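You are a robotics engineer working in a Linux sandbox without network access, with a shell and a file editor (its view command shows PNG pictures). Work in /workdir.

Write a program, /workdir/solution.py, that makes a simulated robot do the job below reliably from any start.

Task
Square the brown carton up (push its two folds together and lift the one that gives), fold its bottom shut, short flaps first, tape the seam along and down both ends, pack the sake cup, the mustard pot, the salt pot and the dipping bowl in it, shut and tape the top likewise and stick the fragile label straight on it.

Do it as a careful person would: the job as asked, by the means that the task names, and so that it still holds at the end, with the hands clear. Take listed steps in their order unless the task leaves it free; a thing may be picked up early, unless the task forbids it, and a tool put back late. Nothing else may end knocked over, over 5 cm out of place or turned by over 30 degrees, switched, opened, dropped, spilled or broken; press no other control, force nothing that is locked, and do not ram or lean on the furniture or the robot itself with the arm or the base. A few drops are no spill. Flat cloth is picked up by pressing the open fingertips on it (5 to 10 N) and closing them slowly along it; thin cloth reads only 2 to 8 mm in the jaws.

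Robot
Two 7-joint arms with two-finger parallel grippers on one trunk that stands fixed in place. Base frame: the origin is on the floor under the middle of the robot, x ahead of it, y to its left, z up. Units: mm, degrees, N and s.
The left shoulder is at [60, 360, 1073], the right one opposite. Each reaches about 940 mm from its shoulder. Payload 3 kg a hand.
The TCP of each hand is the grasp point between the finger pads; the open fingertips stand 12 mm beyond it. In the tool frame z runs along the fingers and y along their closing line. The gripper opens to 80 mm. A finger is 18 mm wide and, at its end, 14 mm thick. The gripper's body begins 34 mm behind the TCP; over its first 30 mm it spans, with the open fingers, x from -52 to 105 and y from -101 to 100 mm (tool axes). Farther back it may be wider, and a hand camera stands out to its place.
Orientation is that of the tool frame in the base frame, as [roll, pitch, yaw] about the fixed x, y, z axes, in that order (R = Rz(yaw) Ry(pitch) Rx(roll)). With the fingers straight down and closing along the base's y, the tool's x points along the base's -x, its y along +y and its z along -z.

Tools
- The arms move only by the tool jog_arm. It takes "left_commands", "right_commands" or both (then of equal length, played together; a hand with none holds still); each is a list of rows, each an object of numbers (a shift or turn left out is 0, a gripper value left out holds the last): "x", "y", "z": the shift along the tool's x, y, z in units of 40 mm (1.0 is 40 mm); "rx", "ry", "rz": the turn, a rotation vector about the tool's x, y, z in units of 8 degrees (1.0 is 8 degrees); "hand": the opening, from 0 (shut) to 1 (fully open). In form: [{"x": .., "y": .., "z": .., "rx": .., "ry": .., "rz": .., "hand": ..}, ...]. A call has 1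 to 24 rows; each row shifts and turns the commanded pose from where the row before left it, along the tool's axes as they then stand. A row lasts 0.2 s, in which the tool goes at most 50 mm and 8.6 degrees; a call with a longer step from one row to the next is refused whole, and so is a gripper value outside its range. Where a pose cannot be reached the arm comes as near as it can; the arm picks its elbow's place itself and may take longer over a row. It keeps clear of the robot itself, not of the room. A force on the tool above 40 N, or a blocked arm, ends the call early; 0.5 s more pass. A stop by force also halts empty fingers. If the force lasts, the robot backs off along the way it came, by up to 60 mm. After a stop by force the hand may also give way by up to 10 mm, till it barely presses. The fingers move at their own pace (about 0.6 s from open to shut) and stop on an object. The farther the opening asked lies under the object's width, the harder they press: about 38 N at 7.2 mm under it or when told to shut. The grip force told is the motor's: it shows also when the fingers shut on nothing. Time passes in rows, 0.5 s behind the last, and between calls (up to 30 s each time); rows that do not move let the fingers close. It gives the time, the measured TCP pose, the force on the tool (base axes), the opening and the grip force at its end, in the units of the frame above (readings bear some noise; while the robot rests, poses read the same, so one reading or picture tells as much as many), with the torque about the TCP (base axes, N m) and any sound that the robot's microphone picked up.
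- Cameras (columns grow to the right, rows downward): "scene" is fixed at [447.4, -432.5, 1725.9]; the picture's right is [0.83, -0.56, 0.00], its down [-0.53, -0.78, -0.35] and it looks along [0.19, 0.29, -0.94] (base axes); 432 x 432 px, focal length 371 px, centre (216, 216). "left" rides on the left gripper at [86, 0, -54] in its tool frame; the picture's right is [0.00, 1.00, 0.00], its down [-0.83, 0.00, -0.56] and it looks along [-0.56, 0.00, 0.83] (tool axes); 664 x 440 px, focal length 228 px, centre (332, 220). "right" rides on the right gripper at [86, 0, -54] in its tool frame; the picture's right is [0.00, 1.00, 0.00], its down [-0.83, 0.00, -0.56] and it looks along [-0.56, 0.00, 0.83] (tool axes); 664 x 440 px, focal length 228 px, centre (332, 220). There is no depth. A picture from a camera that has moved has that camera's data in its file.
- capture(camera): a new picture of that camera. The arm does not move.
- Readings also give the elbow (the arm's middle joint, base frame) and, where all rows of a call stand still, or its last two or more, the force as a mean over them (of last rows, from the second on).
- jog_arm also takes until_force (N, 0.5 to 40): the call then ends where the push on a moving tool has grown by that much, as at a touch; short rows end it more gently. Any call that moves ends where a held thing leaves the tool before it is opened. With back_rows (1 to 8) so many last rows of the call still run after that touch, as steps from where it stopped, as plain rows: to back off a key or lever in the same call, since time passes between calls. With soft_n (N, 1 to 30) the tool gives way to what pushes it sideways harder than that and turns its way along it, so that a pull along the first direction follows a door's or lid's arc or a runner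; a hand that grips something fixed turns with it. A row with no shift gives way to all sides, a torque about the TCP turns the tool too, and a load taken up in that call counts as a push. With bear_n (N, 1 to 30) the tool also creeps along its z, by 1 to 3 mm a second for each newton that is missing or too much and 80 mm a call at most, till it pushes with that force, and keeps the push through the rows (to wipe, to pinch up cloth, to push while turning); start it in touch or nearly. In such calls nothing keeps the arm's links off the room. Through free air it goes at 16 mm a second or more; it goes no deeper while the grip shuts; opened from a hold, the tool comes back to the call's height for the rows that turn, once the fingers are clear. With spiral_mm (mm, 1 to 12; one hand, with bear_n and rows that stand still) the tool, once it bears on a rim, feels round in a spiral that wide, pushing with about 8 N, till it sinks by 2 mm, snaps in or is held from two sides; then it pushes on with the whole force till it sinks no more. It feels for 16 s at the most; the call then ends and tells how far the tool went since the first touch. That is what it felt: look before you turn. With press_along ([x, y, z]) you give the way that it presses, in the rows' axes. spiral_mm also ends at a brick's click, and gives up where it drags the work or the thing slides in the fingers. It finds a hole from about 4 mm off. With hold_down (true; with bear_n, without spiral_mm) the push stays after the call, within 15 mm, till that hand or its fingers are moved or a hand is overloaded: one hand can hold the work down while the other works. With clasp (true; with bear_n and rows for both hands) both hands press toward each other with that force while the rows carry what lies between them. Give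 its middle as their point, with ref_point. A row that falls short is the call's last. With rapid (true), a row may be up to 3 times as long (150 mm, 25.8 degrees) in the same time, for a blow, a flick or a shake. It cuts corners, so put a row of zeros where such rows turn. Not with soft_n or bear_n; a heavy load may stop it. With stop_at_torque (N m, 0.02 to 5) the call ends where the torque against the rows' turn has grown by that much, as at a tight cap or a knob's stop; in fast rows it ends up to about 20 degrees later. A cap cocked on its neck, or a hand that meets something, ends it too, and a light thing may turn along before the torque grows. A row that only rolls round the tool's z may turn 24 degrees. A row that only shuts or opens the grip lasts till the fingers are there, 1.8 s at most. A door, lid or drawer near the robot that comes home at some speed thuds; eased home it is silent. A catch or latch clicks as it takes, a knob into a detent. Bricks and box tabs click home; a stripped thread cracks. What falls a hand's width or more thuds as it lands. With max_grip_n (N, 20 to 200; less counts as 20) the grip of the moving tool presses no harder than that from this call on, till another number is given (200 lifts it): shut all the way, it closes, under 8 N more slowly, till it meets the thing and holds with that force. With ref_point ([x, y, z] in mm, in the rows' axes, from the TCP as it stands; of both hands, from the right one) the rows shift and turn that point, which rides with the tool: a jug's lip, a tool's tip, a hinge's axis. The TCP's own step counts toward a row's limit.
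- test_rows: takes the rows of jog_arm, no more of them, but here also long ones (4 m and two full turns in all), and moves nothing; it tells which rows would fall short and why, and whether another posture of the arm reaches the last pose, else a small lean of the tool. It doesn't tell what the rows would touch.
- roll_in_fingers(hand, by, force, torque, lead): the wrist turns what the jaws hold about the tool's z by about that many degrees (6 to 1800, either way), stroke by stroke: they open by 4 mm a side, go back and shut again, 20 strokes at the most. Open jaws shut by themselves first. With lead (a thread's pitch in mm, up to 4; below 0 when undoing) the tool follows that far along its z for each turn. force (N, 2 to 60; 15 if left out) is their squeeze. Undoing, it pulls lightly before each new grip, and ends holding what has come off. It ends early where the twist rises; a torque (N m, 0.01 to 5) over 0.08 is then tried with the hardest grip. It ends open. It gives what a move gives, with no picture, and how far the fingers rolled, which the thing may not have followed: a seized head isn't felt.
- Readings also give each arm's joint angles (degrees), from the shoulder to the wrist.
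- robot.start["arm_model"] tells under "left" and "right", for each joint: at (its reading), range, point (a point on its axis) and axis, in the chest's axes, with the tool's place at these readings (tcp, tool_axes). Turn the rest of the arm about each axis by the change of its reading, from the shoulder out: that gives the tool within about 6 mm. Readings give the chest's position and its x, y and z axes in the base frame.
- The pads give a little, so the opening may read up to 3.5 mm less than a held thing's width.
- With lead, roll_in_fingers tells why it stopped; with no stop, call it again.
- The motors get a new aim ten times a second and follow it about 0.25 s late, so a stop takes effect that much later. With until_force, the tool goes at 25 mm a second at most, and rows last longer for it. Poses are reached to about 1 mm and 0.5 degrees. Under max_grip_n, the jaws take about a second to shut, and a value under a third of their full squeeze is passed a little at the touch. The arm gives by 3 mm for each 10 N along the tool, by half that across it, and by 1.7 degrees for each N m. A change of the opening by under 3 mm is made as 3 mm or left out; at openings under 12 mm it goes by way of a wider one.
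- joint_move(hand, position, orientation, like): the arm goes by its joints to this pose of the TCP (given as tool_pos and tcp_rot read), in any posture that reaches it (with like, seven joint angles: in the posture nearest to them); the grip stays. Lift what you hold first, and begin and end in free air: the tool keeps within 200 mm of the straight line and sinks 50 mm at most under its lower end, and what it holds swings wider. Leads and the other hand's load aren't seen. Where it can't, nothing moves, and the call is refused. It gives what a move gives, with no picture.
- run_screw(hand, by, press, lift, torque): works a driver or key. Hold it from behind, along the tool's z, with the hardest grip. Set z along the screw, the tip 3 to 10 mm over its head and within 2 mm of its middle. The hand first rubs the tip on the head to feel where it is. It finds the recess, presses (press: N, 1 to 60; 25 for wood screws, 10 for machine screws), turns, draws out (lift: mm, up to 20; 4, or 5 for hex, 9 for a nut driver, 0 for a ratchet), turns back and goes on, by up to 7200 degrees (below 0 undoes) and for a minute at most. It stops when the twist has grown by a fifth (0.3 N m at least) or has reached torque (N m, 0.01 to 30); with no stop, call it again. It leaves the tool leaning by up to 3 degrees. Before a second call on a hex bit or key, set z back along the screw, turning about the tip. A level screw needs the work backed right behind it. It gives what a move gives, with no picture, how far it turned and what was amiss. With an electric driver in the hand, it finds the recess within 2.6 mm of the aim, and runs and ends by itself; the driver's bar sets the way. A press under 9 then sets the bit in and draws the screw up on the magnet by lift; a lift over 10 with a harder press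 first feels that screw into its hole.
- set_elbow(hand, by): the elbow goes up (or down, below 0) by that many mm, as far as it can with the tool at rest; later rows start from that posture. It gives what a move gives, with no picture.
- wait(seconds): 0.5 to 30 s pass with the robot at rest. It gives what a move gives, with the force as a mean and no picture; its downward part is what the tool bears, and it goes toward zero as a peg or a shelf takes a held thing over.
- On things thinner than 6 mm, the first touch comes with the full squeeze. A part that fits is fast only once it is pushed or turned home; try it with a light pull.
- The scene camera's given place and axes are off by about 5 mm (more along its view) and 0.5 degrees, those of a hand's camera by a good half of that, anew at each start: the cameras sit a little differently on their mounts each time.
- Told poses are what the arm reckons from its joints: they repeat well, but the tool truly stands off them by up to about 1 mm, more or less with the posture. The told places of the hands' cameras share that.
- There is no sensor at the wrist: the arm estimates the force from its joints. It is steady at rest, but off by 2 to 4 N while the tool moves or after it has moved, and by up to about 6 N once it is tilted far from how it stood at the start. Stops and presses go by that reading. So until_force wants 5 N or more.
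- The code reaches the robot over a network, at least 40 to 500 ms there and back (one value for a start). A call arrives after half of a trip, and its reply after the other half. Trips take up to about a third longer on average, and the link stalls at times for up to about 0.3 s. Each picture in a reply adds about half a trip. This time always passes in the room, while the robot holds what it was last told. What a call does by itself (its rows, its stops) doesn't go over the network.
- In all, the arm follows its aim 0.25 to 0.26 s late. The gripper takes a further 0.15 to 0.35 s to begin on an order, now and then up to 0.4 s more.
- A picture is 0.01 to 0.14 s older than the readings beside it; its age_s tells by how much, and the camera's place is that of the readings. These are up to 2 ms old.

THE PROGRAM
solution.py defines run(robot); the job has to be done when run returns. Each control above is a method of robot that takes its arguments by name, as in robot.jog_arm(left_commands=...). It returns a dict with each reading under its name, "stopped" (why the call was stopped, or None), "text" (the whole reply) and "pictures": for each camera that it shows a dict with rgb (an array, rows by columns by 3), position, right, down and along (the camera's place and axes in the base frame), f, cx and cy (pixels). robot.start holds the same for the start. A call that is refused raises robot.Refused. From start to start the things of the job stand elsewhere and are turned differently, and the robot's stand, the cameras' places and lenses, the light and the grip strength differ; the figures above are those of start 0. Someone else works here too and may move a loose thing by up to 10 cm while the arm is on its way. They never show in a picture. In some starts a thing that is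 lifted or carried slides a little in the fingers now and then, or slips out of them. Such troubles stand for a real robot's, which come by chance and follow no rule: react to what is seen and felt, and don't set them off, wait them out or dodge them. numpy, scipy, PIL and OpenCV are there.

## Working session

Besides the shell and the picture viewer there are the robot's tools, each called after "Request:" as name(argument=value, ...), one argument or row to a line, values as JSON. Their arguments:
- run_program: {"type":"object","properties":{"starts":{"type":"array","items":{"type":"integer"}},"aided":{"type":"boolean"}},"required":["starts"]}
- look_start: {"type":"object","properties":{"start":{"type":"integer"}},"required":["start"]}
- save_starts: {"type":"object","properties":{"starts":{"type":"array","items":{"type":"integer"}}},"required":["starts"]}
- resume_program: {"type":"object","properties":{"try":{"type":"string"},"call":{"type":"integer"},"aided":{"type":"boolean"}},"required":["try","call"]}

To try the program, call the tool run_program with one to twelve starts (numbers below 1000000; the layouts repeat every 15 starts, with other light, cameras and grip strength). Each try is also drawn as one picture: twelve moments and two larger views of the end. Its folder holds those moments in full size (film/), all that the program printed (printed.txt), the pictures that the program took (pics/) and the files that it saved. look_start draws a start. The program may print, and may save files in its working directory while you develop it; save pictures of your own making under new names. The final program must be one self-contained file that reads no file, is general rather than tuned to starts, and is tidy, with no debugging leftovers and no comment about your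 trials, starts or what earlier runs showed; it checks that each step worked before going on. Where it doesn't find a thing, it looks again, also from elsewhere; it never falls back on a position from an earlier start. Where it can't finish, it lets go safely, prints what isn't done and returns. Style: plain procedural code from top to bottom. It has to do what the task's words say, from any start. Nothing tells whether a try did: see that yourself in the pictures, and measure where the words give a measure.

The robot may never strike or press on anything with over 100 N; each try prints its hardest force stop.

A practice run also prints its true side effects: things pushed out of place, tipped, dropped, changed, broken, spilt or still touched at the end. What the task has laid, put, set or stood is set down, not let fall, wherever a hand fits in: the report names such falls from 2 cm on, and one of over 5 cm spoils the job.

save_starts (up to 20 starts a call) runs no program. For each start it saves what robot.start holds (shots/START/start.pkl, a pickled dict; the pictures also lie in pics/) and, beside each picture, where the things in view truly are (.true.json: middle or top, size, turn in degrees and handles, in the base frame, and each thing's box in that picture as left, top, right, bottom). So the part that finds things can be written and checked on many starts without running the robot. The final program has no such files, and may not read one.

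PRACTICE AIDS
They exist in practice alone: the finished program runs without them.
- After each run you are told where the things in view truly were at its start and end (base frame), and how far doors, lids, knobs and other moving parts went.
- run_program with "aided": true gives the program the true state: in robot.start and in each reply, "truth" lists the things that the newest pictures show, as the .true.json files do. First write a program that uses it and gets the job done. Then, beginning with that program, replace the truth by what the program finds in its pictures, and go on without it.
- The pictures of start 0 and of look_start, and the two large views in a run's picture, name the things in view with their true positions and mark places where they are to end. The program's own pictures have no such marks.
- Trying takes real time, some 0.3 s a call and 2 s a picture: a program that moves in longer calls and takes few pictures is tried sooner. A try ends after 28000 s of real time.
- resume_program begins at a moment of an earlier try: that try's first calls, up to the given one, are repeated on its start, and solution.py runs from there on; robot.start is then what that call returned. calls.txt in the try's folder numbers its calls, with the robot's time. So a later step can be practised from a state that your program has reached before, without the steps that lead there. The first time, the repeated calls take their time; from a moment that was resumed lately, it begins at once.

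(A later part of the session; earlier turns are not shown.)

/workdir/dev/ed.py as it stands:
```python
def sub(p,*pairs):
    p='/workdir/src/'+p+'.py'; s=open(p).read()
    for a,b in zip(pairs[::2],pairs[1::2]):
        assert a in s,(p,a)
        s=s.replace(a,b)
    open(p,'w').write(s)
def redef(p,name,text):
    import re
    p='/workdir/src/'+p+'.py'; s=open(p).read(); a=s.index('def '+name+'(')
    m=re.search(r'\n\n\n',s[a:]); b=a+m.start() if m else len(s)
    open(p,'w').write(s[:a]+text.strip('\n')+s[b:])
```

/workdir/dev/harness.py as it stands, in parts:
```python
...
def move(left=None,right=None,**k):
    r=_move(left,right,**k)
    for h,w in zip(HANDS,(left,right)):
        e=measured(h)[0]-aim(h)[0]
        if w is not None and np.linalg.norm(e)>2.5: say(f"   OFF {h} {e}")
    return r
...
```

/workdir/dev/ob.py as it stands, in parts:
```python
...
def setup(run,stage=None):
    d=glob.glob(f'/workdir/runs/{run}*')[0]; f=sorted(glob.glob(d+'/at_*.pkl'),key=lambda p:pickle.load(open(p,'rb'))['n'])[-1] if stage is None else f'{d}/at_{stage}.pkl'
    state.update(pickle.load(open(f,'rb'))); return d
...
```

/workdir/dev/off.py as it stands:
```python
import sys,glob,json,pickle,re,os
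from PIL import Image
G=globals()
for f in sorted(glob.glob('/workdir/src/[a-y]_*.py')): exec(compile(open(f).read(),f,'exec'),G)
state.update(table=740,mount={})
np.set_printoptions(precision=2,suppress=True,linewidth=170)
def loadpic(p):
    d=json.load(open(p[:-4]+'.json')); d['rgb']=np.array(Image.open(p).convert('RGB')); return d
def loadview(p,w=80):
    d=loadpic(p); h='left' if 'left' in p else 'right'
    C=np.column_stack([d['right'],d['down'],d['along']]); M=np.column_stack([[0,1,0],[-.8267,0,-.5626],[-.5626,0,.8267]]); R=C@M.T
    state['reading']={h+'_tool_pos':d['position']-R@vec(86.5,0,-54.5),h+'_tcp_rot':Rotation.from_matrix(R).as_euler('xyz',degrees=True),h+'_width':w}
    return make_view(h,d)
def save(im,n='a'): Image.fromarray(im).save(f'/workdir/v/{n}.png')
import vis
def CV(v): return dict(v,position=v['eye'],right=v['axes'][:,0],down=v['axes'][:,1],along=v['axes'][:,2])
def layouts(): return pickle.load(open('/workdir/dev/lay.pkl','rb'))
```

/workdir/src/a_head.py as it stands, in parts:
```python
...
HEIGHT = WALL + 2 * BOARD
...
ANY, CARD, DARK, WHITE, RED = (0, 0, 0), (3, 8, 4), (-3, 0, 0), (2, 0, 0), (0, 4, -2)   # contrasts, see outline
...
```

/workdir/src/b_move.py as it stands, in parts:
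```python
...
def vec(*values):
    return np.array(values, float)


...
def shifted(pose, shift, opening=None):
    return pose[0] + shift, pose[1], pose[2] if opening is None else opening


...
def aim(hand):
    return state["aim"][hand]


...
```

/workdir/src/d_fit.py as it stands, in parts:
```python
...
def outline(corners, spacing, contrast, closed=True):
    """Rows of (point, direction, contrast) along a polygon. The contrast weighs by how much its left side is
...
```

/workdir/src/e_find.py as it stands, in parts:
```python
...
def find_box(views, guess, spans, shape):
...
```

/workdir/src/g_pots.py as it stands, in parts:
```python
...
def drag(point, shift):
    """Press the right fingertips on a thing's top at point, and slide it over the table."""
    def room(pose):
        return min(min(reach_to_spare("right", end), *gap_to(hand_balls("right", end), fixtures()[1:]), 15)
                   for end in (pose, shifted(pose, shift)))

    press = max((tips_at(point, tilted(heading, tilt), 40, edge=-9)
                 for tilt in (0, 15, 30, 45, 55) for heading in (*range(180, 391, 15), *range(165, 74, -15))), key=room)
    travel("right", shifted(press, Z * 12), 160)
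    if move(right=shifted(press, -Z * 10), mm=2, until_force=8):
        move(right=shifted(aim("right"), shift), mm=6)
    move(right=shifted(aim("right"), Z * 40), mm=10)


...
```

Request:
run_program(
  starts=[0,1,4,5,6,7,8,9],
  aided=true,
)

```text
start 0: the program ran to its end; ended at 140 s after 63 calls; force stops 0; side effects: none; picture: runs/060_start0/film.png
truly, at the start (base frame, mm): brown carton middle [759.0, -274.0, 742.0], turned -83.0 degrees; sake cup middle [710.0, 59.0, 760.0], turned 129.0 degrees; brown carton inside top [715.0, -280.0, 818.0], turned -83.0 degrees; mustard pot middle [655.0, 155.0, 761.0], turned -132.0 degrees; salt pot middle [787.0, -99.0, 759.0], turned -110.0 degrees; dipping bowl middle [639.0, -90.0, 757.0], turned -165.0 degrees; fragile label middle [831.0, 96.0, 815.0], turned -88.0 degrees; brown carton left bottom flap middle [671.0, -255.0, 748.0], turned to 0.0 degrees (shut 90.0, open 0.0); brown carton front bottom flap middle [671.0, -285.0, 742.0], turned to 0.0 degrees (shut 90.0, open 0.0); brown carton back bottom flap middle [689.0, -434.0, 751.0], turned to 0.0 degrees (shut 90.0, open 0.0); brown carton left wall middle [755.0, -244.0, 748.0], turned to 2.0 degrees (shut 90.0, open 0.0); label feeder middle [857.0, 97.0, 777.0], turned -88.0 degrees; brown carton back wall middle [777.0, -423.0, 751.0], turned to 178.0 degrees (shut 90.0, open 0.0); brown carton left top flap middle [839.0, -234.0, 748.0], turned to 0.0 degrees (shut 90.0, open 0.0)
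truly, at the end (base frame, mm): brown carton middle [748.0, -268.0, 742.0], turned -83.0 degrees; sake cup middle [710.0, 59.0, 760.0], turned 129.0 degrees; brown carton inside top [704.0, -273.0, 818.0], turned -83.0 degrees; mustard pot middle [655.0, 155.0, 761.0], turned -132.0 degrees; salt pot middle [760.0, -12.0, 759.0], turned -50.0 degrees; dipping bowl middle [640.0, 11.0, 757.0], turned -165.0 degrees; fragile label middle [831.0, 96.0, 815.0], turned -88.0 degrees; brown carton front bottom flap middle [660.0, -278.0, 742.0], turned to 0.0 degrees (shut 90.0, open 0.0); brown carton left bottom flap middle [660.0, -248.0, 748.0], turned to 0.4 degrees (shut 90.0, open 0.0); brown carton left wall middle [744.0, -238.0, 748.0], turned to 2.0 degrees (shut 90.0, open 0.0); brown carton back bottom flap middle [678.0, -427.0, 751.0], turned to 0.2 degrees (shut 90.0, open 0.0); brown carton back wall middle [766.0, -416.0, 751.0], turned to 178.0 degrees (shut 90.0, open 0.0); brown carton left top flap middle [829.0, -227.0, 748.0], turned to 0.0 degrees (shut 90.0, open 0.0); brown carton front top flap middle [836.0, -257.0, 742.0], turned to 0.0 degrees (shut 90.0, open 0.0); brown carton back top flap middle [854.0, -406.0, 751.0], turned to 0.0 degrees (shut 90.0, open 0.0); carton leaflet middle [1041.0, -236.0, 873.0], turned -88.0 degrees
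truly, parts that move: brown carton left bottom flap turns from 90 (shut) to 0 (open) degrees: 0 at the start, 0 to 0.4 on the way, 0.4 at the end; brown carton front bottom flap turns from 90 (shut) to 0 (open) degrees: 0 at the start, 0 to 0 on the way, 0 at the end; brown carton back bottom flap turns from 90 (shut) to 0 (open) degrees: 0 at the start, 0 to 0.2 on the way, 0.2 at the end; brown carton left wall turns from 90 (shut) to 0 (open) degrees: 2 at the start, 2 to 2 on the way, 2 at the end; brown carton back wall turns from 90 (shut) to 0 (open) degrees: 178 at the start, 178 to 178 on the way, 178 at the end; brown carton left top flap turns from 90 (shut) to 0 (open) degrees: 0 at the start, 0 to 0 on the way, 0 at the end; brown carton back top flap turns from 90 (shut) to 0 (open) degrees: 0 at the start, 0 to 0 on the way, 0 at the end; brown carton front top flap turns from 90 (shut) to 0 (open) degrees: 0 at the start, 0 to 0 on the way, 0 at the end
FAILED in make_room 60 RuntimeError('the flat carton could not be brought within reach')

start 1: the program ran to its end; ended at 974 s after 326 calls; force stops 0; side effects: none; picture: runs/060_start1/film.png
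truly, at the start (base frame, mm): brown carton middle [714.0, -143.0, 742.0], turned -80.0 degrees; sake cup middle [595.0, 59.0, 760.0], turned -89.0 degrees; brown carton inside top [670.0, -151.0, 818.0], turned -80.0 degrees; mustard pot middle [776.0, 181.0, 761.0], turned 35.0 degrees; salt pot middle [687.0, 32.0, 759.0], turned -87.0 degrees; dipping bowl middle [888.0, -37.0, 757.0], turned 157.0 degrees; fragile label middle [903.0, 106.0, 815.0], turned -105.0 degrees; brown carton back bottom flap middle [653.0, -307.0, 751.0], turned to 0.0 degrees (shut 90.0, open 0.0); brown carton back wall middle [740.0, -291.0, 751.0], turned to 178.0 degrees (shut 90.0, open 0.0); brown carton front bottom flap middle [626.0, -159.0, 742.0], turned to 0.0 degrees (shut 90.0, open 0.0); brown carton left bottom flap middle [625.0, -129.0, 748.0], turned to 0.0 degrees (shut 90.0, open 0.0); brown carton left wall middle [708.0, -114.0, 748.0], turned to 2.0 degrees (shut 90.0, open 0.0); brown carton back top flap middle [828.0, -275.0, 751.0], turned to 0.0 degrees (shut 90.0, open 0.0); brown carton front top flap middle [801.0, -127.0, 742.0], turned to 0.0 degrees (shut 90.0, open 0.0); brown carton left top flap middle [792.0, -98.0, 748.0], turned to 0.0 degrees (shut 90.0, open 0.0)
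truly, at the end (base frame, mm): brown carton middle [654.0, -253.0, 792.0], turned 159.0 degrees; fragile label middle [903.0, 106.0, 815.0], turned -105.0 degrees; brown carton right top flap middle [615.0, -154.0, 839.0], turned to 90.0 degrees (shut 90.0, open 0.0); brown carton front top flap middle [667.0, -217.0, 843.0], turned to 90.2 degrees (shut 90.0, open 0.0); brown carton back top flap middle [689.0, -143.0, 843.0], turned to 90.3 degrees (shut 90.0, open 0.0); brown carton right wall middle [578.0, -142.0, 792.0], turned to 87.6 degrees (shut 90.0, open 0.0); brown carton back wall middle [703.0, -107.0, 792.0], turned to 92.4 degrees (shut 90.0, open 0.0); brown carton left top flap middle [742.0, -206.0, 839.0], turned to 90.0 degrees (shut 90.0, open 0.0); brown carton left wall middle [778.0, -218.0, 792.0], turned to 87.6 degrees (shut 90.0, open 0.0)
truly, parts that move: brown carton back bottom flap turns from 90 (shut) to 0 (open) degrees: 0 at the start, -0.4 to 90.3 on the way, 90 at the end; brown carton back wall turns from 90 (shut) to 0 (open) degrees: 178 at the start, 45.7 to 178 on the way, 92.4 at the end; brown carton front bottom flap turns from 90 (shut) to 0 (open) degrees: 0 at the start, -0.2 to 90.3 on the way, 90 at the end; brown carton left bottom flap turns from 90 (shut) to 0 (open) degrees: 0 at the start, 0 to 145.3 on the way, 89.7 at the end; brown carton left wall turns from 90 (shut) to 0 (open) degrees: 2 at the start, 2 to 134.3 on the way, 87.6 at the end; brown carton back top flap turns from 90 (shut) to 0 (open) degrees: 0 at the start, -88 to 90.3 on the way, 90.3 at the end; brown carton front top flap turns from 90 (shut) to 0 (open) degrees: 0 at the start, -88.4 to 90.5 on the way, 90.2 at the end; brown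 carton left top flap turns from 90 (shut) to 0 (open) degrees: 0 at the start, -59.7 to 125.5 on the way, 90 at the end
FAILED in tape_top 323 RuntimeError("the carton doesn't stand as it should")

start 4: the program ran to its end; ended at 927 s after 343 calls; force stops 0; side effects: none; picture: runs/060_start4/film.png
truly, at the start (base frame, mm): brown carton middle [740.0, 25.0, 742.0], turned -90.0 degrees; sake cup middle [583.0, 235.0, 760.0], turned -5.0 degrees; brown carton inside top [695.0, 25.0, 818.0], turned -90.0 degrees; mustard pot middle [771.0, 281.0, 761.0], turned 44.0 degrees; salt pot middle [793.0, 163.0, 759.0], turned -165.0 degrees; dipping bowl middle [798.0, 399.0, 757.0], turned 105.0 degrees; fragile label middle [860.0, 280.0, 815.0], turned -90.0 degrees; brown carton back bottom flap middle [651.0, -125.0, 751.0], turned to 0.0 degrees (shut 90.0, open 0.0); brown carton back wall middle [740.0, -125.0, 751.0], turned to 178.0 degrees (shut 90.0, open 0.0); brown carton back top flap middle [829.0, -125.0, 751.0], turned to 0.0 degrees (shut 90.0, open 0.0); brown carton front bottom flap middle [651.0, 25.0, 742.0], turned to 0.0 degrees (shut 90.0, open 0.0); brown carton left bottom flap middle [655.0, 55.0, 748.0], turned to 0.0 degrees (shut 90.0, open 0.0); brown carton left wall middle [740.0, 55.0, 748.0], turned to 2.0 degrees (shut 90.0, open 0.0); red tape gun middle [774.0, -391.0, 769.0], turned 10.0 degrees; brown carton front top flap middle [829.0, 25.0, 742.0], turned to 0.0 degrees (shut 90.0, open 0.0); brown carton left top flap middle [825.0, 55.0, 748.0], turned to 0.0 degrees (shut 90.0, open 0.0)
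truly, at the end (base frame, mm): brown carton middle [654.0, -251.0, 792.0], turned 161.0 degrees; fragile label middle [860.0, 280.0, 815.0], turned -90.0 degrees; brown carton right top flap middle [612.0, -153.0, 839.0], turned to 90.0 degrees (shut 90.0, open 0.0); brown carton front top flap middle [667.0, -215.0, 843.0], turned to 90.2 degrees (shut 90.0, open 0.0); brown carton back top flap middle [686.0, -140.0, 843.0], turned to 90.3 degrees (shut 90.0, open 0.0); brown carton right wall middle [576.0, -142.0, 792.0], turned to 87.5 degrees (shut 90.0, open 0.0); brown carton back wall middle [699.0, -104.0, 792.0], turned to 92.5 degrees (shut 90.0, open 0.0); brown carton left top flap middle [741.0, -202.0, 839.0], turned to 90.0 degrees (shut 90.0, open 0.0); red tape gun middle [774.0, -392.0, 769.0], turned 11.0 degrees
truly, parts that move: brown carton back bottom flap turns from 90 (shut) to 0 (open) degrees: 0 at the start, -0.8 to 90.3 on the way, 90 at the end; brown carton back wall turns from 90 (shut) to 0 (open) degrees: 178 at the start, 45.6 to 178 on the way, 92.5 at the end; brown carton back top flap turns from 90 (shut) to 0 (open) degrees: 0 at the start, -88.4 to 90.3 on the way, 90.3 at the end; brown carton front bottom flap turns from 90 (shut) to 0 (open) degrees: 0 at the start, -0.1 to 90.3 on the way, 90 at the end; brown carton left bottom flap turns from 90 (shut) to 0 (open) degrees: 0 at the start, 0 to 145.6 on the way, 89.7 at the end; brown carton left wall turns from 90 (shut) to 0 (open) degrees: 2 at the start, 2 to 134.4 on the way, 87.5 at the end; brown carton front top flap turns from 90 (shut) to 0 (open) degrees: 0 at the start, -88.7 to 90.5 on the way, 90.2 at the end; brown carton left top flap turns from 90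 (shut) to 0 (open) degrees: 0 at the start, -60.6 to 125.2 on the way, 90 at the end
FAILED in tape_top 340 RuntimeError("the carton doesn't stand as it should")

start 5: the program ran to its end; ended at 979 s after 337 calls; force stops 0; side effects: none; picture: runs/060_start5/film.png
truly, at the start (base frame, mm): brown carton middle [692.0, -90.0, 742.0], turned -97.0 degrees; sake cup middle [624.0, 100.0, 760.0], turned -112.0 degrees; brown carton inside top [648.0, -84.0, 818.0], turned -97.0 degrees; mustard pot middle [709.0, 166.0, 761.0], turned 99.0 degrees; salt pot middle [779.0, 75.0, 759.0], turned -42.0 degrees; dipping bowl middle [614.0, 308.0, 757.0], turned 28.0 degrees; fragile label middle [894.0, 219.0, 815.0], turned -106.0 degrees; brown carton back bottom flap middle [586.0, -228.0, 751.0], turned to 0.0 degrees (shut 90.0, open 0.0); brown carton back wall middle [674.0, -239.0, 751.0], turned to 178.0 degrees (shut 90.0, open 0.0); brown carton front bottom flap middle [604.0, -79.0, 742.0], turned to 0.0 degrees (shut 90.0, open 0.0); brown carton left bottom flap middle [611.0, -50.0, 748.0], turned to 0.0 degrees (shut 90.0, open 0.0); brown carton left wall middle [696.0, -60.0, 748.0], turned to 2.0 degrees (shut 90.0, open 0.0); brown carton back top flap middle [763.0, -249.0, 751.0], turned to 0.0 degrees (shut 90.0, open 0.0); brown carton front top flap middle [780.0, -100.0, 742.0], turned to 0.0 degrees (shut 90.0, open 0.0); brown carton left top flap middle [780.0, -70.0, 748.0], turned to 0.0 degrees (shut 90.0, open 0.0); red tape gun middle [771.0, -445.0, 769.0], turned 19.0 degrees
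truly, at the end (base frame, mm): brown carton middle [654.0, -251.0, 792.0], turned 160.0 degrees; fragile label middle [894.0, 219.0, 815.0], turned -106.0 degrees; brown carton right top flap middle [613.0, -153.0, 839.0], turned to 90.0 degrees (shut 90.0, open 0.0); brown carton front top flap middle [667.0, -215.0, 843.0], turned to 90.2 degrees (shut 90.0, open 0.0); brown carton back top flap middle [687.0, -140.0, 843.0], turned to 90.3 degrees (shut 90.0, open 0.0); brown carton right wall middle [576.0, -141.0, 792.0], turned to 87.5 degrees (shut 90.0, open 0.0); brown carton back wall middle [700.0, -104.0, 792.0], turned to 92.5 degrees (shut 90.0, open 0.0); brown carton left top flap middle [741.0, -202.0, 839.0], turned to 90.0 degrees (shut 90.0, open 0.0); red tape gun middle [771.0, -441.0, 769.0], turned 19.0 degrees
truly, parts that move: brown carton back bottom flap turns from 90 (shut) to 0 (open) degrees: 0 at the start, -0.7 to 90.3 on the way, 90 at the end; brown carton back wall turns from 90 (shut) to 0 (open) degrees: 178 at the start, 45.8 to 178 on the way, 92.5 at the end; brown carton front bottom flap turns from 90 (shut) to 0 (open) degrees: 0 at the start, -0.3 to 90.3 on the way, 90 at the end; brown carton left bottom flap turns from 90 (shut) to 0 (open) degrees: 0 at the start, 0 to 144.7 on the way, 89.7 at the end; brown carton left wall turns from 90 (shut) to 0 (open) degrees: 2 at the start, 2 to 134.2 on the way, 87.5 at the end; brown carton back top flap turns from 90 (shut) to 0 (open) degrees: 0 at the start, -88.1 to 90.3 on the way, 90.3 at the end; brown carton front top flap turns from 90 (shut) to 0 (open) degrees: 0 at the start, -89.1 to 90.5 on the way, 90.2 at the end; brown carton left top flap turns from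 90 (shut) to 0 (open) degrees: 0 at the start, -60.5 to 128.1 on the way, 90 at the end
FAILED in tape_top 334 RuntimeError("the carton doesn't stand as it should")

start 6: the program ran to its end; ended at 163 s after 75 calls; force stops 0; side effects: none; picture: runs/060_start6/film.png
truly, at the start (base frame, mm): brown carton middle [712.0, -159.0, 742.0], turned -99.0 degrees; sake cup middle [798.0, 165.0, 760.0], turned 172.0 degrees; brown carton inside top [668.0, -152.0, 818.0], turned -99.0 degrees; mustard pot middle [887.0, -34.0, 761.0], turned -3.0 degrees; salt pot middle [788.0, 3.0, 759.0], turned 97.0 degrees; dipping bowl middle [788.0, 239.0, 757.0], turned 85.0 degrees; fragile label middle [897.0, 153.0, 815.0], turned -107.0 degrees; brown carton back bottom flap middle [600.0, -293.0, 751.0], turned to 0.0 degrees (shut 90.0, open 0.0); brown carton back wall middle [687.0, -307.0, 751.0], turned to 178.0 degrees (shut 90.0, open 0.0); brown carton front bottom flap middle [624.0, -145.0, 742.0], turned to 0.0 degrees (shut 90.0, open 0.0); brown carton left bottom flap middle [633.0, -116.0, 748.0], turned to 0.0 degrees (shut 90.0, open 0.0); brown carton back top flap middle [775.0, -322.0, 751.0], turned to 0.0 degrees (shut 90.0, open 0.0); brown carton left wall middle [716.0, -130.0, 748.0], turned to 2.0 degrees (shut 90.0, open 0.0); brown carton front top flap middle [799.0, -174.0, 742.0], turned to 0.0 degrees (shut 90.0, open 0.0); brown carton left top flap middle [800.0, -143.0, 748.0], turned to 0.0 degrees (shut 90.0, open 0.0); red tape gun middle [792.0, -497.0, 769.0], turned -3.0 degrees
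truly, at the end (base frame, mm): brown carton middle [707.0, -157.0, 742.0], turned -100.0 degrees; sake cup middle [798.0, 165.0, 760.0], turned 172.0 degrees; brown carton inside top [663.0, -149.0, 818.0], turned -100.0 degrees; mustard pot middle [640.0, 181.0, 761.0], turned 12.0 degrees; salt pot middle [665.0, 71.0, 759.0], turned -113.0 degrees; dipping bowl middle [773.0, 59.0, 757.0], turned 20.0 degrees; fragile label middle [897.0, 153.0, 815.0], turned -107.0 degrees; brown carton back wall middle [682.0, -305.0, 751.0], turned to 178.0 degrees (shut 90.0, open 0.0); brown carton front bottom flap middle [620.0, -142.0, 742.0], turned to 0.0 degrees (shut 90.0, open 0.0); brown carton back bottom flap middle [594.0, -290.0, 751.0], turned to 0.0 degrees (shut 90.0, open 0.0); brown carton left wall middle [712.0, -127.0, 748.0], turned to 2.0 degrees (shut 90.0, open 0.0); brown carton left bottom flap middle [629.0, -113.0, 748.0], turned to 0.0 degrees (shut 90.0, open 0.0); brown carton front top flap middle [795.0, -172.0, 742.0], turned to 0.0 degrees (shut 90.0, open 0.0); brown carton back top flap middle [769.0, -320.0, 751.0], turned to 0.0 degrees (shut 90.0, open 0.0); brown carton left top flap middle [796.0, -142.0, 748.0], turned to 0.0 degrees (shut 90.0, open 0.0); red tape gun middle [792.0, -497.0, 769.0], turned -3.0 degrees
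truly, parts that move: brown carton back bottom flap turns from 90 (shut) to 0 (open) degrees: 0 at the start, 0 to 0 on the way, 0 at the end; brown carton back wall turns from 90 (shut) to 0 (open) degrees: 178 at the start, 178 to 178 on the way, 178 at the end; brown carton front bottom flap turns from 90 (shut) to 0 (open) degrees: 0 at the start, 0 to 0 on the way, 0 at the end; brown carton left bottom flap turns from 90 (shut) to 0 (open) degrees: 0 at the start, 0 to 0 on the way, 0 at the end; brown carton back top flap turns from 90 (shut) to 0 (open) degrees: 0 at the start, 0 to 0 on the way, 0 at the end; brown carton left wall turns from 90 (shut) to 0 (open) degrees: 2 at the start, 2 to 2 on the way, 2 at the end; brown carton front top flap turns from 90 (shut) to 0 (open) degrees: 0 at the start, 0 to 0 on the way, 0 at the end; brown carton left top flap turns from 90 (shut) to 0 (open) degrees: 0 at the start, 0 to 0 on the way, 0 at the end
FAILED in make_room 72 RuntimeError('the flat carton could not be brought within reach')

start 7: the program ran to its end; ended at 181 s after 83 calls; force stops 0; side effects: none; picture: runs/060_start7/film.png
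truly, at the start (base frame, mm): sake cup middle [678.0, -4.0, 760.0], turned 106.0 degrees; brown carton inside top [663.0, -311.0, 818.0], turned -67.0 degrees; mustard pot middle [596.0, 170.0, 761.0], turned -150.0 degrees; salt pot middle [910.0, -175.0, 759.0], turned -180.0 degrees; dipping bowl middle [777.0, 128.0, 757.0], turned -15.0 degrees; fragile label middle [865.0, 55.0, 815.0], turned -95.0 degrees; brown carton left bottom flap middle [614.0, -299.0, 748.0], turned to 0.0 degrees (shut 90.0, open 0.0); brown carton front bottom flap middle [622.0, -329.0, 742.0], turned to 0.0 degrees (shut 90.0, open 0.0); brown carton back bottom flap middle [680.0, -467.0, 751.0], turned to 0.0 degrees (shut 90.0, open 0.0); brown carton left wall middle [692.0, -267.0, 748.0], turned to 2.0 degrees (shut 90.0, open 0.0); brown carton right bottom flap middle [695.0, -493.0, 744.0], turned to -0.0 degrees (shut 90.0, open 0.0); brown carton back wall middle [762.0, -433.0, 751.0], turned to 178.0 degrees (shut 90.0, open 0.0); brown carton left top flap middle [771.0, -234.0, 748.0], turned to 0.0 degrees (shut 90.0, open 0.0); brown carton front top flap middle [786.0, -260.0, 742.0], turned to 0.0 degrees (shut 90.0, open 0.0)
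truly, at the end (base frame, mm): brown carton middle [695.0, -287.0, 742.0], turned -68.0 degrees; sake cup middle [704.0, 36.0, 760.0], turned 106.0 degrees; brown carton inside top [653.0, -303.0, 818.0], turned -68.0 degrees; mustard pot middle [775.0, -24.0, 761.0], turned 126.0 degrees; salt pot middle [597.0, 60.0, 759.0], turned -165.0 degrees; dipping bowl middle [670.0, 121.0, 757.0], turned -25.0 degrees; fragile label middle [865.0, 55.0, 815.0], turned -95.0 degrees; brown carton left wall middle [683.0, -259.0, 748.0], turned to 2.0 degrees (shut 90.0, open 0.0); brown carton front bottom flap middle [612.0, -320.0, 742.0], turned to 0.0 degrees (shut 90.0, open 0.0); brown carton left bottom flap middle [605.0, -290.0, 748.0], turned to 0.0 degrees (shut 90.0, open 0.0); brown carton back wall middle [750.0, -426.0, 751.0], turned to 178.0 degrees (shut 90.0, open 0.0); brown carton front top flap middle [777.0, -254.0, 742.0], turned to 0.0 degrees (shut 90.0, open 0.0); brown carton left top flap middle [762.0, -227.0, 748.0], turned to 0.0 degrees (shut 90.0, open 0.0); brown carton back bottom flap middle [668.0, -459.0, 751.0], turned to 0.0 degrees (shut 90.0, open 0.0); brown carton back top flap middle [833.0, -393.0, 751.0], turned to 0.0 degrees (shut 90.0, open 0.0); red tape gun middle [736.0, -675.0, 769.0], turned 8.0 degrees
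truly, parts that move: brown carton left bottom flap turns from 90 (shut) to 0 (open) degrees: 0 at the start, 0 to 0 on the way, 0 at the end; brown carton front bottom flap turns from 90 (shut) to 0 (open) degrees: 0 at the start, 0 to 0 on the way, 0 at the end; brown carton back bottom flap turns from 90 (shut) to 0 (open) degrees: 0 at the start, 0 to 0 on the way, 0 at the end; brown carton left wall turns from 90 (shut) to 0 (open) degrees: 2 at the start, 2 to 2 on the way, 2 at the end; brown carton right bottom flap turns from 90 (shut) to 0 (open) degrees: -0 at the start, -0 to -0 on the way, -0 at the end; brown carton back wall turns from 90 (shut) to 0 (open) degrees: 178 at the start, 178 to 178 on the way, 178 at the end; brown carton left top flap turns from 90 (shut) to 0 (open) degrees: 0 at the start, 0 to 0 on the way, 0 at the end; brown carton front top flap turns from 90 (shut) to 0 (open) degrees: 0 at the start, 0 to 0 on the way, 0 at the end
FAILED in make_room 80 RuntimeError('the flat carton could not be brought within reach')

start 8: the program ran to its end; ended at 131 s after 57 calls; force stops 0; side effects: none; picture: runs/060_start8/film.png
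truly, at the start (base frame, mm): brown carton middle [757.0, -215.0, 742.0], turned -77.0 degrees; sake cup middle [710.0, -36.0, 760.0], turned -23.0 degrees; brown carton inside top [714.0, -225.0, 818.0], turned -77.0 degrees; mustard pot middle [730.0, 153.0, 761.0], turned 20.0 degrees; salt pot middle [636.0, 178.0, 759.0], turned -172.0 degrees; dipping bowl middle [596.0, 74.0, 757.0], turned -175.0 degrees; fragile label middle [909.0, 89.0, 815.0], turned -81.0 degrees; brown carton left bottom flap middle [668.0, -204.0, 748.0], turned to 0.0 degrees (shut 90.0, open 0.0); brown carton front bottom flap middle [670.0, -235.0, 742.0], turned to 0.0 degrees (shut 90.0, open 0.0); brown carton left wall middle [751.0, -186.0, 748.0], turned to 2.0 degrees (shut 90.0, open 0.0); brown carton back bottom flap middle [703.0, -381.0, 751.0], turned to 0.0 degrees (shut 90.0, open 0.0); brown carton right bottom flap middle [713.0, -409.0, 744.0], turned to -0.0 degrees (shut 90.0, open 0.0); brown carton back wall middle [790.0, -362.0, 751.0], turned to 178.0 degrees (shut 90.0, open 0.0); brown carton left top flap middle [833.0, -167.0, 748.0], turned to 0.0 degrees (shut 90.0, open 0.0); label feeder middle [935.0, 93.0, 777.0], turned -81.0 degrees; brown carton front top flap middle [844.0, -196.0, 742.0], turned to 0.0 degrees (shut 90.0, open 0.0)
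truly, at the end (base frame, mm): brown carton middle [745.0, -207.0, 742.0], turned -79.0 degrees; sake cup middle [705.0, 36.0, 760.0], turned -159.0 degrees; brown carton inside top [701.0, -215.0, 818.0], turned -79.0 degrees; mustard pot middle [730.0, 153.0, 761.0], turned 20.0 degrees; salt pot middle [636.0, 178.0, 759.0], turned -172.0 degrees; dipping bowl middle [596.0, 74.0, 757.0], turned -175.0 degrees; fragile label middle [909.0, 89.0, 815.0], turned -81.0 degrees; brown carton front bottom flap middle [658.0, -223.0, 742.0], turned to 0.0 degrees (shut 90.0, open 0.0); brown carton left wall middle [739.0, -177.0, 748.0], turned to 2.0 degrees (shut 90.0, open 0.0); brown carton left bottom flap middle [656.0, -193.0, 748.0], turned to 0.0 degrees (shut 90.0, open 0.0); brown carton back wall middle [773.0, -354.0, 751.0], turned to 178.0 degrees (shut 90.0, open 0.0); brown carton back bottom flap middle [686.0, -370.0, 751.0], turned to 0.1 degrees (shut 90.0, open 0.0); brown carton front top flap middle [832.0, -190.0, 742.0], turned to 0.0 degrees (shut 90.0, open 0.0); brown carton left top flap middle [823.0, -161.0, 748.0], turned to 0.0 degrees (shut 90.0, open 0.0); brown carton back top flap middle [860.0, -337.0, 751.0], turned to 0.0 degrees (shut 90.0, open 0.0); red tape gun middle [782.0, -591.0, 769.0], turned 34.0 degrees
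truly, parts that move: brown carton left bottom flap turns from 90 (shut) to 0 (open) degrees: 0 at the start, 0 to 0 on the way, 0 at the end; brown carton front bottom flap turns from 90 (shut) to 0 (open) degrees: 0 at the start, 0 to 0 on the way, 0 at the end; brown carton left wall turns from 90 (shut) to 0 (open) degrees: 2 at the start, 2 to 2 on the way, 2 at the end; brown carton back bottom flap turns from 90 (shut) to 0 (open) degrees: 0 at the start, 0 to 0.1 on the way, 0.1 at the end; brown carton right bottom flap turns from 90 (shut) to 0 (open) degrees: -0 at the start, -0 to -0 on the way, -0 at the end; brown carton back wall turns from 90 (shut) to 0 (open) degrees: 178 at the start, 178 to 178 on the way, 178 at the end; brown carton left top flap turns from 90 (shut) to 0 (open) degrees: 0 at the start, 0 to 0 on the way, 0 at the end; brown carton front top flap turns from 90 (shut) to 0 (open) degrees: 0 at the start, 0 to 0 on the way, 0 at the end
FAILED in make_room 54 RuntimeError('the flat carton could not be brought within reach')

start 9: the program ran to its end; ended at 90 s after 49 calls; force stops 0; side effects: none; picture: runs/060_start9/film.png
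truly, at the start (base frame, mm): brown carton middle [746.0, -152.0, 742.0], turned -90.0 degrees; sake cup middle [662.0, 43.0, 760.0], turned 145.0 degrees; brown carton inside top [701.0, -152.0, 818.0], turned -90.0 degrees; mustard pot middle [629.0, 248.0, 761.0], turned -92.0 degrees; salt pot middle [759.0, 186.0, 759.0], turned -168.0 degrees; dipping bowl middle [790.0, 51.0, 757.0], turned -19.0 degrees; fragile label middle [888.0, 140.0, 815.0], turned -81.0 degrees; brown carton back bottom flap middle [658.0, -303.0, 751.0], turned to 0.0 degrees (shut 90.0, open 0.0); brown carton right bottom flap middle [663.0, -333.0, 744.0], turned to -0.0 degrees (shut 90.0, open 0.0); brown carton front bottom flap middle [657.0, -153.0, 742.0], turned to 0.0 degrees (shut 90.0, open 0.0); brown carton left bottom flap middle [661.0, -123.0, 748.0], turned to 0.0 degrees (shut 90.0, open 0.0); brown carton back wall middle [747.0, -302.0, 751.0], turned to 178.0 degrees (shut 90.0, open 0.0); brown carton left wall middle [746.0, -122.0, 748.0], turned to 2.0 degrees (shut 90.0, open 0.0); brown carton back top flap middle [836.0, -301.0, 751.0], turned to 0.0 degrees (shut 90.0, open 0.0); brown carton front top flap middle [835.0, -151.0, 742.0], turned to 0.0 degrees (shut 90.0, open 0.0); brown carton left top flap middle [831.0, -121.0, 748.0], turned to 0.0 degrees (shut 90.0, open 0.0)
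truly, at the end (base frame, mm): brown carton middle [742.0, -150.0, 742.0], turned -90.0 degrees; sake cup middle [642.0, 85.0, 760.0], turned 145.0 degrees; brown carton inside top [698.0, -150.0, 818.0], turned -90.0 degrees; mustard pot middle [629.0, 248.0, 761.0], turned -92.0 degrees; salt pot middle [759.0, 186.0, 759.0], turned -168.0 degrees; dipping bowl middle [790.0, 51.0, 757.0], turned -19.0 degrees; fragile label middle [888.0, 140.0, 815.0], turned -81.0 degrees; brown carton front bottom flap middle [654.0, -150.0, 742.0], turned to 0.0 degrees (shut 90.0, open 0.0); brown carton back wall middle [743.0, -300.0, 751.0], turned to 178.0 degrees (shut 90.0, open 0.0); brown carton left wall middle [742.0, -120.0, 748.0], turned to 2.0 degrees (shut 90.0, open 0.0); brown carton back bottom flap middle [654.0, -300.0, 751.0], turned to 0.0 degrees (shut 90.0, open 0.0); brown carton left bottom flap middle [657.0, -120.0, 748.0], turned to 0.0 degrees (shut 90.0, open 0.0); brown carton front top flap middle [831.0, -150.0, 742.0], turned to 0.0 degrees (shut 90.0, open 0.0); brown carton left top flap middle [827.0, -119.0, 748.0], turned to 0.0 degrees (shut 90.0, open 0.0); brown carton back top flap middle [832.0, -299.0, 751.0], turned to 0.0 degrees (shut 90.0, open 0.0); carton leaflet middle [1018.0, -170.0, 873.0], turned -95.0 degrees
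truly, parts that move: brown carton back bottom flap turns from 90 (shut) to 0 (open) degrees: 0 at the start, 0 to 0 on the way, 0 at the end; brown carton right bottom flap turns from 90 (shut) to 0 (open) degrees: -0 at the start, -0 to -0 on the way, -0 at the end; brown carton front bottom flap turns from 90 (shut) to 0 (open) degrees: 0 at the start, 0 to 0 on the way, 0 at the end; brown carton left bottom flap turns from 90 (shut) to 0 (open) degrees: 0 at the start, 0 to 0 on the way, 0 at the end; brown carton back wall turns from 90 (shut) to 0 (open) degrees: 178 at the start, 178 to 178 on the way, 178 at the end; brown carton left wall turns from 90 (shut) to 0 (open) degrees: 2 at the start, 2 to 2 on the way, 2 at the end; brown carton back top flap turns from 90 (shut) to 0 (open) degrees: 0 at the start, 0 to 0 on the way, 0 at the end; brown carton front top flap turns from 90 (shut) to 0 (open) degrees: 0 at the start, 0 to 0 on the way, 0 at the end
FAILED in make_room 46 RuntimeError('the flat carton could not be brought within reach')
```

```bash
cd /workdir; N=200 dev/lg 060_start0 "== make_room" | grep -E "drag|find_flat" | head -10; for s in 1 4 5; do N=400 dev/lg 060_start$s "== tape_top" | grep find_box; done; grep -n "def find_box" -A40 src/e_find.py; ls runs/060_start4/pics | tail -16 | grep png | tr '\n' ' '
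```

```text
find_flat [] -> [ 769.1 -348.9 -82.8 0. ]
41 drag:8 R[-1,0,0]w40
42 drag:9 R[-1,0,1]w40 TOUCH8
43 drag:10 R[-1,-2,0]w40 C[756,-272,742]/-83/0
44 drag:11 R[-1,-1,0]w40
find_flat [] -> [ 765.8 -346.9 -83. 0. ]
find_flat [] -> [ 765.8 -346.5 -82.9 0. ]
49 drag:8 R[2,0,1]w40
50 drag:9 R[-1,-2,2]w40 TOUCH8
51 drag:10 R[1,1,-1]w40 C[752,-269,742]/-83/0
find_box [] -> (([ 672. , -195.9, -17.2]), (0.3672390528587387)) true [ 678.5 -180. -21. ]
find_box [] -> (([ 665.1, -206.4, -22.3]), (0.4147786745177276)) true [ 678.5 -180. -21. ]
find_box [] -> (([ 674.2, -194.6, -14.7]), (0.3975338434947442)) true [ 676.5 -177.5 -19. ]
find_box [] -> (([ 668.1, -201.1, -21.2]), (0.41878431065816585)) true [ 676.5 -177.5 -19. ]
find_box [] -> (([ 674. , -192.2, -12.5]), (0.44858896369674955)) true [ 677. -177.5 -20. ]
find_box [] -> (([ 667.1, -197.8, -23.2]), (0.3850958150820396)) true [ 677. -177.5 -20. ]
92:def find_box(views, guess, spans, shape):
93-    def fit_faces(place, skew, with_flaps, spans, step):
94-        faces = box_faces(*shape, skew)
95-        rows = [outline([c + b, c, c + a], 20 if with_flaps else 10, ANY, False) for c, a, b in faces[:4]]
96-        rows += [outline([c, c + b, c + a + b, c + a], 20, ANY, False) for c, a, b in faces[4:] if with_flaps]
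97-        return fit(views, [unhidden(np.vstack(rows), view, place, faces) for view in views], place, spans, step)
98-
99-    rough = fit_faces(guess, 0, True, spans, 4)[0]
100-    place, score = max((fit_faces(rough, skew, False, (3, 3, 1.5), 1.5) for skew in range(-5, 6)), key=lambda found: found[1])
101-    return place[:3], score
102-
103-
352_right.png 382_left.png 383_right.png 385_left.png 386_right.png 387_left.png 388_right.png 389_scene.png 
```

```bash
cd /workdir; sed -n 58,91p src/e_find.py; cat src/d_fit.py; cd dev; sed -n 12,30p ob.py; python3 ob.py 060_start4 382 383 0 90 90 676.5 -177.5 -19
```

```text
        sight = (view["eye"] - on_table((0, middle)) - axis) * (0, 1, 1)
        angle = np.degrees(np.arccos(ROLL_RADIUS / np.linalg.norm(sight)))
        flanks = [axis + turn(X, side * angle) @ unit(sight) * ROLL_RADIUS for side in (1, -1)]
        edges.append(np.vstack([outline([flank - X * 100, flank + X * 100], 15, ANY, False) for flank in flanks]))
    place, score = fit(views, edges, (800, middle), (0, abs(highest - middle)), 2)
    return (place[1], place[1] - ROLLS_APART) if score > 0.6 else (left_of + 80, right_of - 120)


def box_faces(base, short, long, skew=0):
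    """Walls and upper flaps of the standing carton, each as (corner, side, side). The flaps' angles count inward
    from upright; skew is by how much the corners are off square."""
    walls, flaps = [], []
    for heading in (0, 90, 180, 270):
        out, along, end = toward(heading), toward(heading + 90), heading % 180 == 0
        depth, half = (HALF_LENGTH, HALF_WIDTH) if end else (HALF_WIDTH, HALF_LENGTH)
        hinge, angle = (base + WALL, short) if end else (base + WALL + BOARD, long)
        walls.append((out * (depth + BOARD) - along * (half + BOARD), along * 2 * (half + BOARD), Z * hinge))
        flaps.append((out * (depth + 2) - along * (half - 2) + Z * (hinge + BOARD * sin(angle)), along * 2 * (half - 2),
                      (Z * cos(angle) - out * sin(angle)) * FLAP))
    return vec(*walls, *flaps) @ vec(X, toward(90 + skew), Z)


def unhidden(rows, view, place, faces):
    """Those rows of an outline that none of the faces hides from the camera."""
    eye = turn(Z, -place[2]) @ (view["eye"] - on_table(place))
    keep = np.ones(len(rows), bool)
    for corner, a, b in faces:
        to_face = np.linalg.inv(np.column_stack([a, b, unit(np.cross(a, b))]))
        start, end = (rows[:, :3] - corner) @ to_face.T, to_face @ (eye - corner)
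        crossing = (start + (end - start) * start[:, 2:] / (start[:, 2:] - end[2]))[:, :2]
        keep &= (start[:, 2] * np.sign(end[2]) > -1) | (abs(crossing - 0.5) > 0.505).any(1)
    return rows[keep]


# ---------------------------------------------------------------- fitting outlines to pictures

def shades(view, blur):
    """Per pixel: how light, how red and how yellow it is (all as logarithms), and whether it is clear."""
    if ("shades", blur) not in view:
        red, green, blue = np.log(cv2.GaussianBlur(view["rgb"].astype(np.float32), (0, 0), blur) + 20).transpose(2, 0, 1)
        view["shades", blur] = np.dstack([(red + green + blue) / 3, red - green, green - blue, view["clear"]])
    return view["shades", blur]


def sample(view, points, blur=0.7):
    pixels = np.clip(project(view, points), -9, 9999).astype(np.float32)
    values = cv2.remap(shades(view, blur), pixels.reshape(len(pixels), -1, 2), None, cv2.INTER_LINEAR)
    return values.reshape(*points.shape[:-1], 4)


def outline(corners, spacing, contrast, closed=True):
    """Rows of (point, direction, contrast) along a polygon. The contrast weighs by how much its left side is
    lighter, redder and yellower than its right side; zeros stand for any difference."""
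    corners, rows = vec(*corners), []
    for a, b in list(zip(corners, np.roll(corners, -1, 0)))[:None if closed else -1]:
        count = max(1, round(np.linalg.norm(b - a) / spacing))
        rows += [(*a + (b - a) * (k + 0.5) / count, *unit(b - a), *contrast) for k in range(count)]
    return vec(*rows)


def rectangle(u0, u1, w0, w1, z):
    return [(u0, w0, z), (u1, w0, z), (u1, w1, z), (u0, w1, z)]


def circle(u, w, z, radius):
    return [vec(u, w, z) + toward(angle) * radius / cos(9) for angle in range(0, 360, 18)]


def silhouette(view, place, corners, spacing, contrast):
    """The outline that a convex body at about this place shows to a camera."""
    pixels = project(view, vec(*[local(place, *corner) for corner in corners])).astype(np.float32)
    return outline(vec(*corners)[cv2.convexHull(pixels, clockwise=True, returnPoints=False).ravel()], spacing, contrast)


def match(views, edges, places, step):
    """How well the edges show in the views (1 at best), for each place (x, y, heading, rise)."""
    R = Rotation.from_euler("z", places[:, 2:3], degrees=True).as_matrix().transpose(0, 2, 1).astype(np.float32)
    origins = (places[:, None, [0, 1, 3]] + Z * state["table"]).astype(np.float32)
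    total = seen = 0
    for view, rows in zip(views, edges):
        points = origins + rows[:, :3].astype(np.float32) @ R
        left = np.cross(view["eye"].astype(np.float32) - points, rows[:, 3:6].astype(np.float32) @ R)
        left *= max(1.6, 0.7 * step) / np.sqrt((left * left).sum(-1, keepdims=True))
        inner, outer = (sample(view, points + side * left, 0.7 if step < 5 else 1.5) for side in (1, -1))
        change, clear = (inner - outer)[..., :3], inner[..., 3] * outer[..., 3] > 0.99
        strength = np.where(rows[:, 6:].any(1), (change * rows[:, 6:]).sum(-1), abs(change) @ vec(4, 8, 6))
        total, seen = total + (strength / np.hypot(strength, 1) * clear).sum(1), seen + clear.sum(1)
    return total / np.maximum(seen, 0.7 * np.sqrt(len(views)) * np.mean([len(rows) for rows in edges]))


def fit(views, edges, guess, spans, step):
    """Search round a place, coarse to fine, by spans in x, y, heading and rise. Gives the place and its match."""
    edges = edges if isinstance(edges, list) else [edges] * len(views)
    best, spans = np.r_[guess, 0, 0][:4], np.r_[spans, 0, 0][:4]
    per_mm = vec(1, 1, np.degrees(1 / max(np.hypot(*rows[:, :2].T).mean() for rows in edges)), 1)
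    while True:
        ranges = [np.arange(-n, n + 1) for n in np.ceil(spans / per_mm / step - 1e-6)]
        places = best + vec(*itertools.product(*ranges)) * per_mm * step
        scores = np.concatenate([match(views, edges, places[k:k + 2000], step) for k in range(0, len(places), 2000)])
        best = places[scores.argmax()]
        if step < 0.4:
            return best, scores.max()
        spans, step = (spans > 0) * per_mm * step, step / 2


if __name__=='__main__':
    a=sys.argv; d=setup(a[1]); views=[loadview(glob.glob(f'{d}/pics/{n}_*.png')[0]) for n in a[2:4]]; shape=list(map(float,a[4:7]))
    g=vec(*a[7:10]) if len(a)>7 else state['box']
    place,score=find_box(views,g,(16,16,7),shape)[:2]; print(place,score)
    F=box_faces(*shape); walls,flaps=list(F[:4]),list(F[4:])
    rows=np.vstack([outline([c + b, c, c + a], 10, ANY, False) for c, a, b in walls]+[outline([c, c + b, c + a + b, c + a], 10, ANY, False) for c, a, b in flaps])
    save(np.hstack([overlay(v,unhidden(rows,v,place,walls+flaps),place) for v in views]))
[ 674.25 -191.25  -13.4 ] 0.4504194123405191
```

View /workdir/v/a.png

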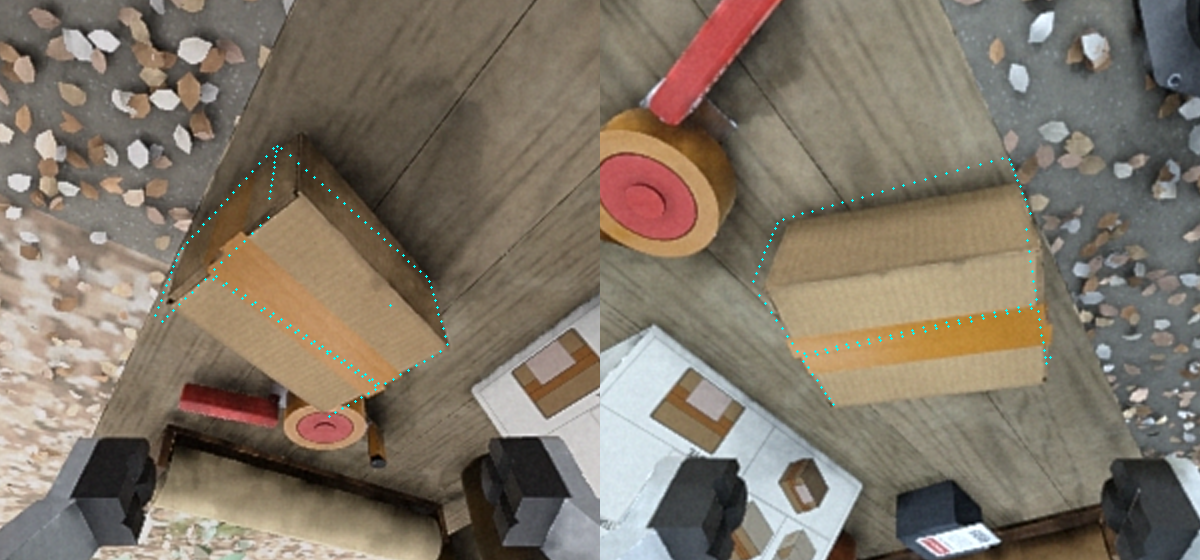

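```bash
cd /workdir/dev; python3 - <<'E'
from ed import *
sub('e_find','''        rows += [outline([c, c + b, c + a + b, c + a], 20, ANY, False) for c, a, b in faces[4:] if with_flaps]
''','''        if shape[2] == 90:
            rows.append(outline([(*c[:2], shape[0] + HEIGHT - 1) for c, _, _ in faces[:4]], 10, ANY))
        elif with_flaps:
            rows += [outline([c, c + b, c + a + b, c + a], 20, ANY, False) for c, a, b in faces[4:]]
''')
sub('g_pots','''        move(right=shifted(aim("right"), shift), mm=6)
''','''        move(right=[shifted(aim("right"), way - Z * 3.5) for way in (0, shift)], mm=6)
''')
E
cat > e21.py <<'E'
from ob import *
for run,a,b,base,true in (('060_start4',382,383,0,(676.5,-177.5,-19)),('060_start4',385,386,0,(676.5,-177.5,-19)),('056_start2',151,152,74,(675,-181,-20)),('056_start11',164,165,74,(712,-180,-10))):
    d=setup(run); views=[loadview(glob.glob(f'{d}/pics/{n}_*.png')[0]) for n in (a,b)]
    print(true,find_box(views,vec(*true)+(5,-5,2),(16,16,7),(base,90,90)),find_box(views,vec(*true)+(50,-35,8),(110,110,20),(base,90,90)))
E
python3 e21.py; for s in 4; do C=1 N=100 W=120 ./lg 060_start$s "== pack_pots" "== close_top" | grep -E "set_in|push_to|SLID|find_box"; done
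```

```text
(676.5, -177.5, -19) (array([ 674.12, -176.88,  -19.15]), np.float64(0.6477333640804687)) (array([ 674.25, -176.88,  -19.18]), np.float64(0.6476966951381803))
(676.5, -177.5, -19) (array([ 674.88, -177.75,  -19.59]), np.float64(0.6483311460233624)) (array([ 674.5 , -177.5 ,  -19.55]), np.float64(0.6489522577744247))
(675, -181, -20) (array([ 674.  , -180.62,  -19.91]), np.float64(0.6843557142556617)) (array([ 674.  , -180.62,  -19.87]), np.float64(0.6842931313956957))
(712, -180, -10) (array([ 713.25, -182.  ,  -10.67]), np.float64(0.6223391174951569)) (array([ 713.25, -181.88,  -10.63]), np.float64(0.6221620287127904))
183 set_in:7 R[-2,1,-2]w54 bowl[669,-14,970]t29
184 set_in:7 R[-1,0,-4]w54 bowl[659,-200,958]t17
185 set_in:8 R[0,0,-1]w54 bowl[641,-197,829]t17
186 set_in:9 R[0,1,3]w54 C[601,-172,792]/85/90 ft=-48 bowl[635,-196,771]t17
187 set_in:11 R[-1,-1,-2]w66 C[601,-173,792]/85/90 bowl[634,-198,763]t11
188 set_in:12 R[-1,0,-4]w66 ft=-44
191 push_to_end:4 R[2,1,-1]w0 bowl[633,-219,765]t1
192 push_to_end:5 R[-1,2,-4]w56 C[601,-172,792]/85/90 bowl[630,-247,765]
find_box [] -> (([ 677.6, -176.8, -94.9]), (0.597426984288349)) true [ 678. -176. -95.]
217 set_in:7 R[1,1,-3]w55 must[664,-122,973]t21
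218 set_in:7 R[0,0,-2]w55 must[666,-150,962]t17
219 set_in:8 R[0,2,-3]w55 must[649,-148,831]t17
220 set_in:9 R[0,1,2]w55 C[601,-170,792]/85/90 ft=-45 bowl[631,-244,765] must[644,-148,772]t17
221 set_in:11 R[2,1,2]w66 C[601,-169,792]/85/90 bowl[630,-244,765] must[644,-146,768]t11
222 set_in:12 R[1,0,-2]w66 ft=-44
225 push_to_end:4 R[0,1,-2]w0 C[601,-171,792]/85/90 bowl[630,-245,765] must[648,-123,769]
226 push_to_end:5 R[0,1,-2]w56 C[601,-170,792]/85/90 must[653,-95,769]
find_box [] -> (([ 677.4, -174.8, -95.6]), (0.6121735073281459)) true [ 678. -174. -95.]
250 set_in:7 R[2,1,-1]w53 salt[695,-177,953]
251 set_in:8 R[1,0,-1]w53 salt[708,-177,823]
252 set_in:9 R[3,0,1]w53 C[626,-176,792]/92/90 ft=-75 bowl[664,-247,765] must[668,-95,769] salt[716,-179,763]t1
253 set_in:11 R[1,1,-1]w64 C[626,-177,792]/92/90 ft=-76 salt[717,-178,763]
254 set_in:12 R[3,1,1]w64 ft=-44 salt[717,-179,763]
find_box [] -> (([ 702.4, -171.1, -88.2]), (0.634197715379007)) true [ 703. -171.5 -88. ]
265 set_in:7 R[1,1,-2]w50 cup[664,-83,971]t16
266 set_in:7 R[2,1,-2]w50 cup[687,-172,955]
267 set_in:8 R[0,2,-1]w50 cup[671,-172,824]
268 set_in:9 R[2,-1,0]w50 ft=-47 cup[663,-173,765]
269 set_in:11 R[2,1,0]w61 cup[663,-173,764]
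270 set_in:12 R[2,0,-3]w61 ft=-44
find_box [] -> (([ 702.1, -173.8, -87.7]), (0.6085735102818133)) true [ 703. -171.5 -88. ]
```

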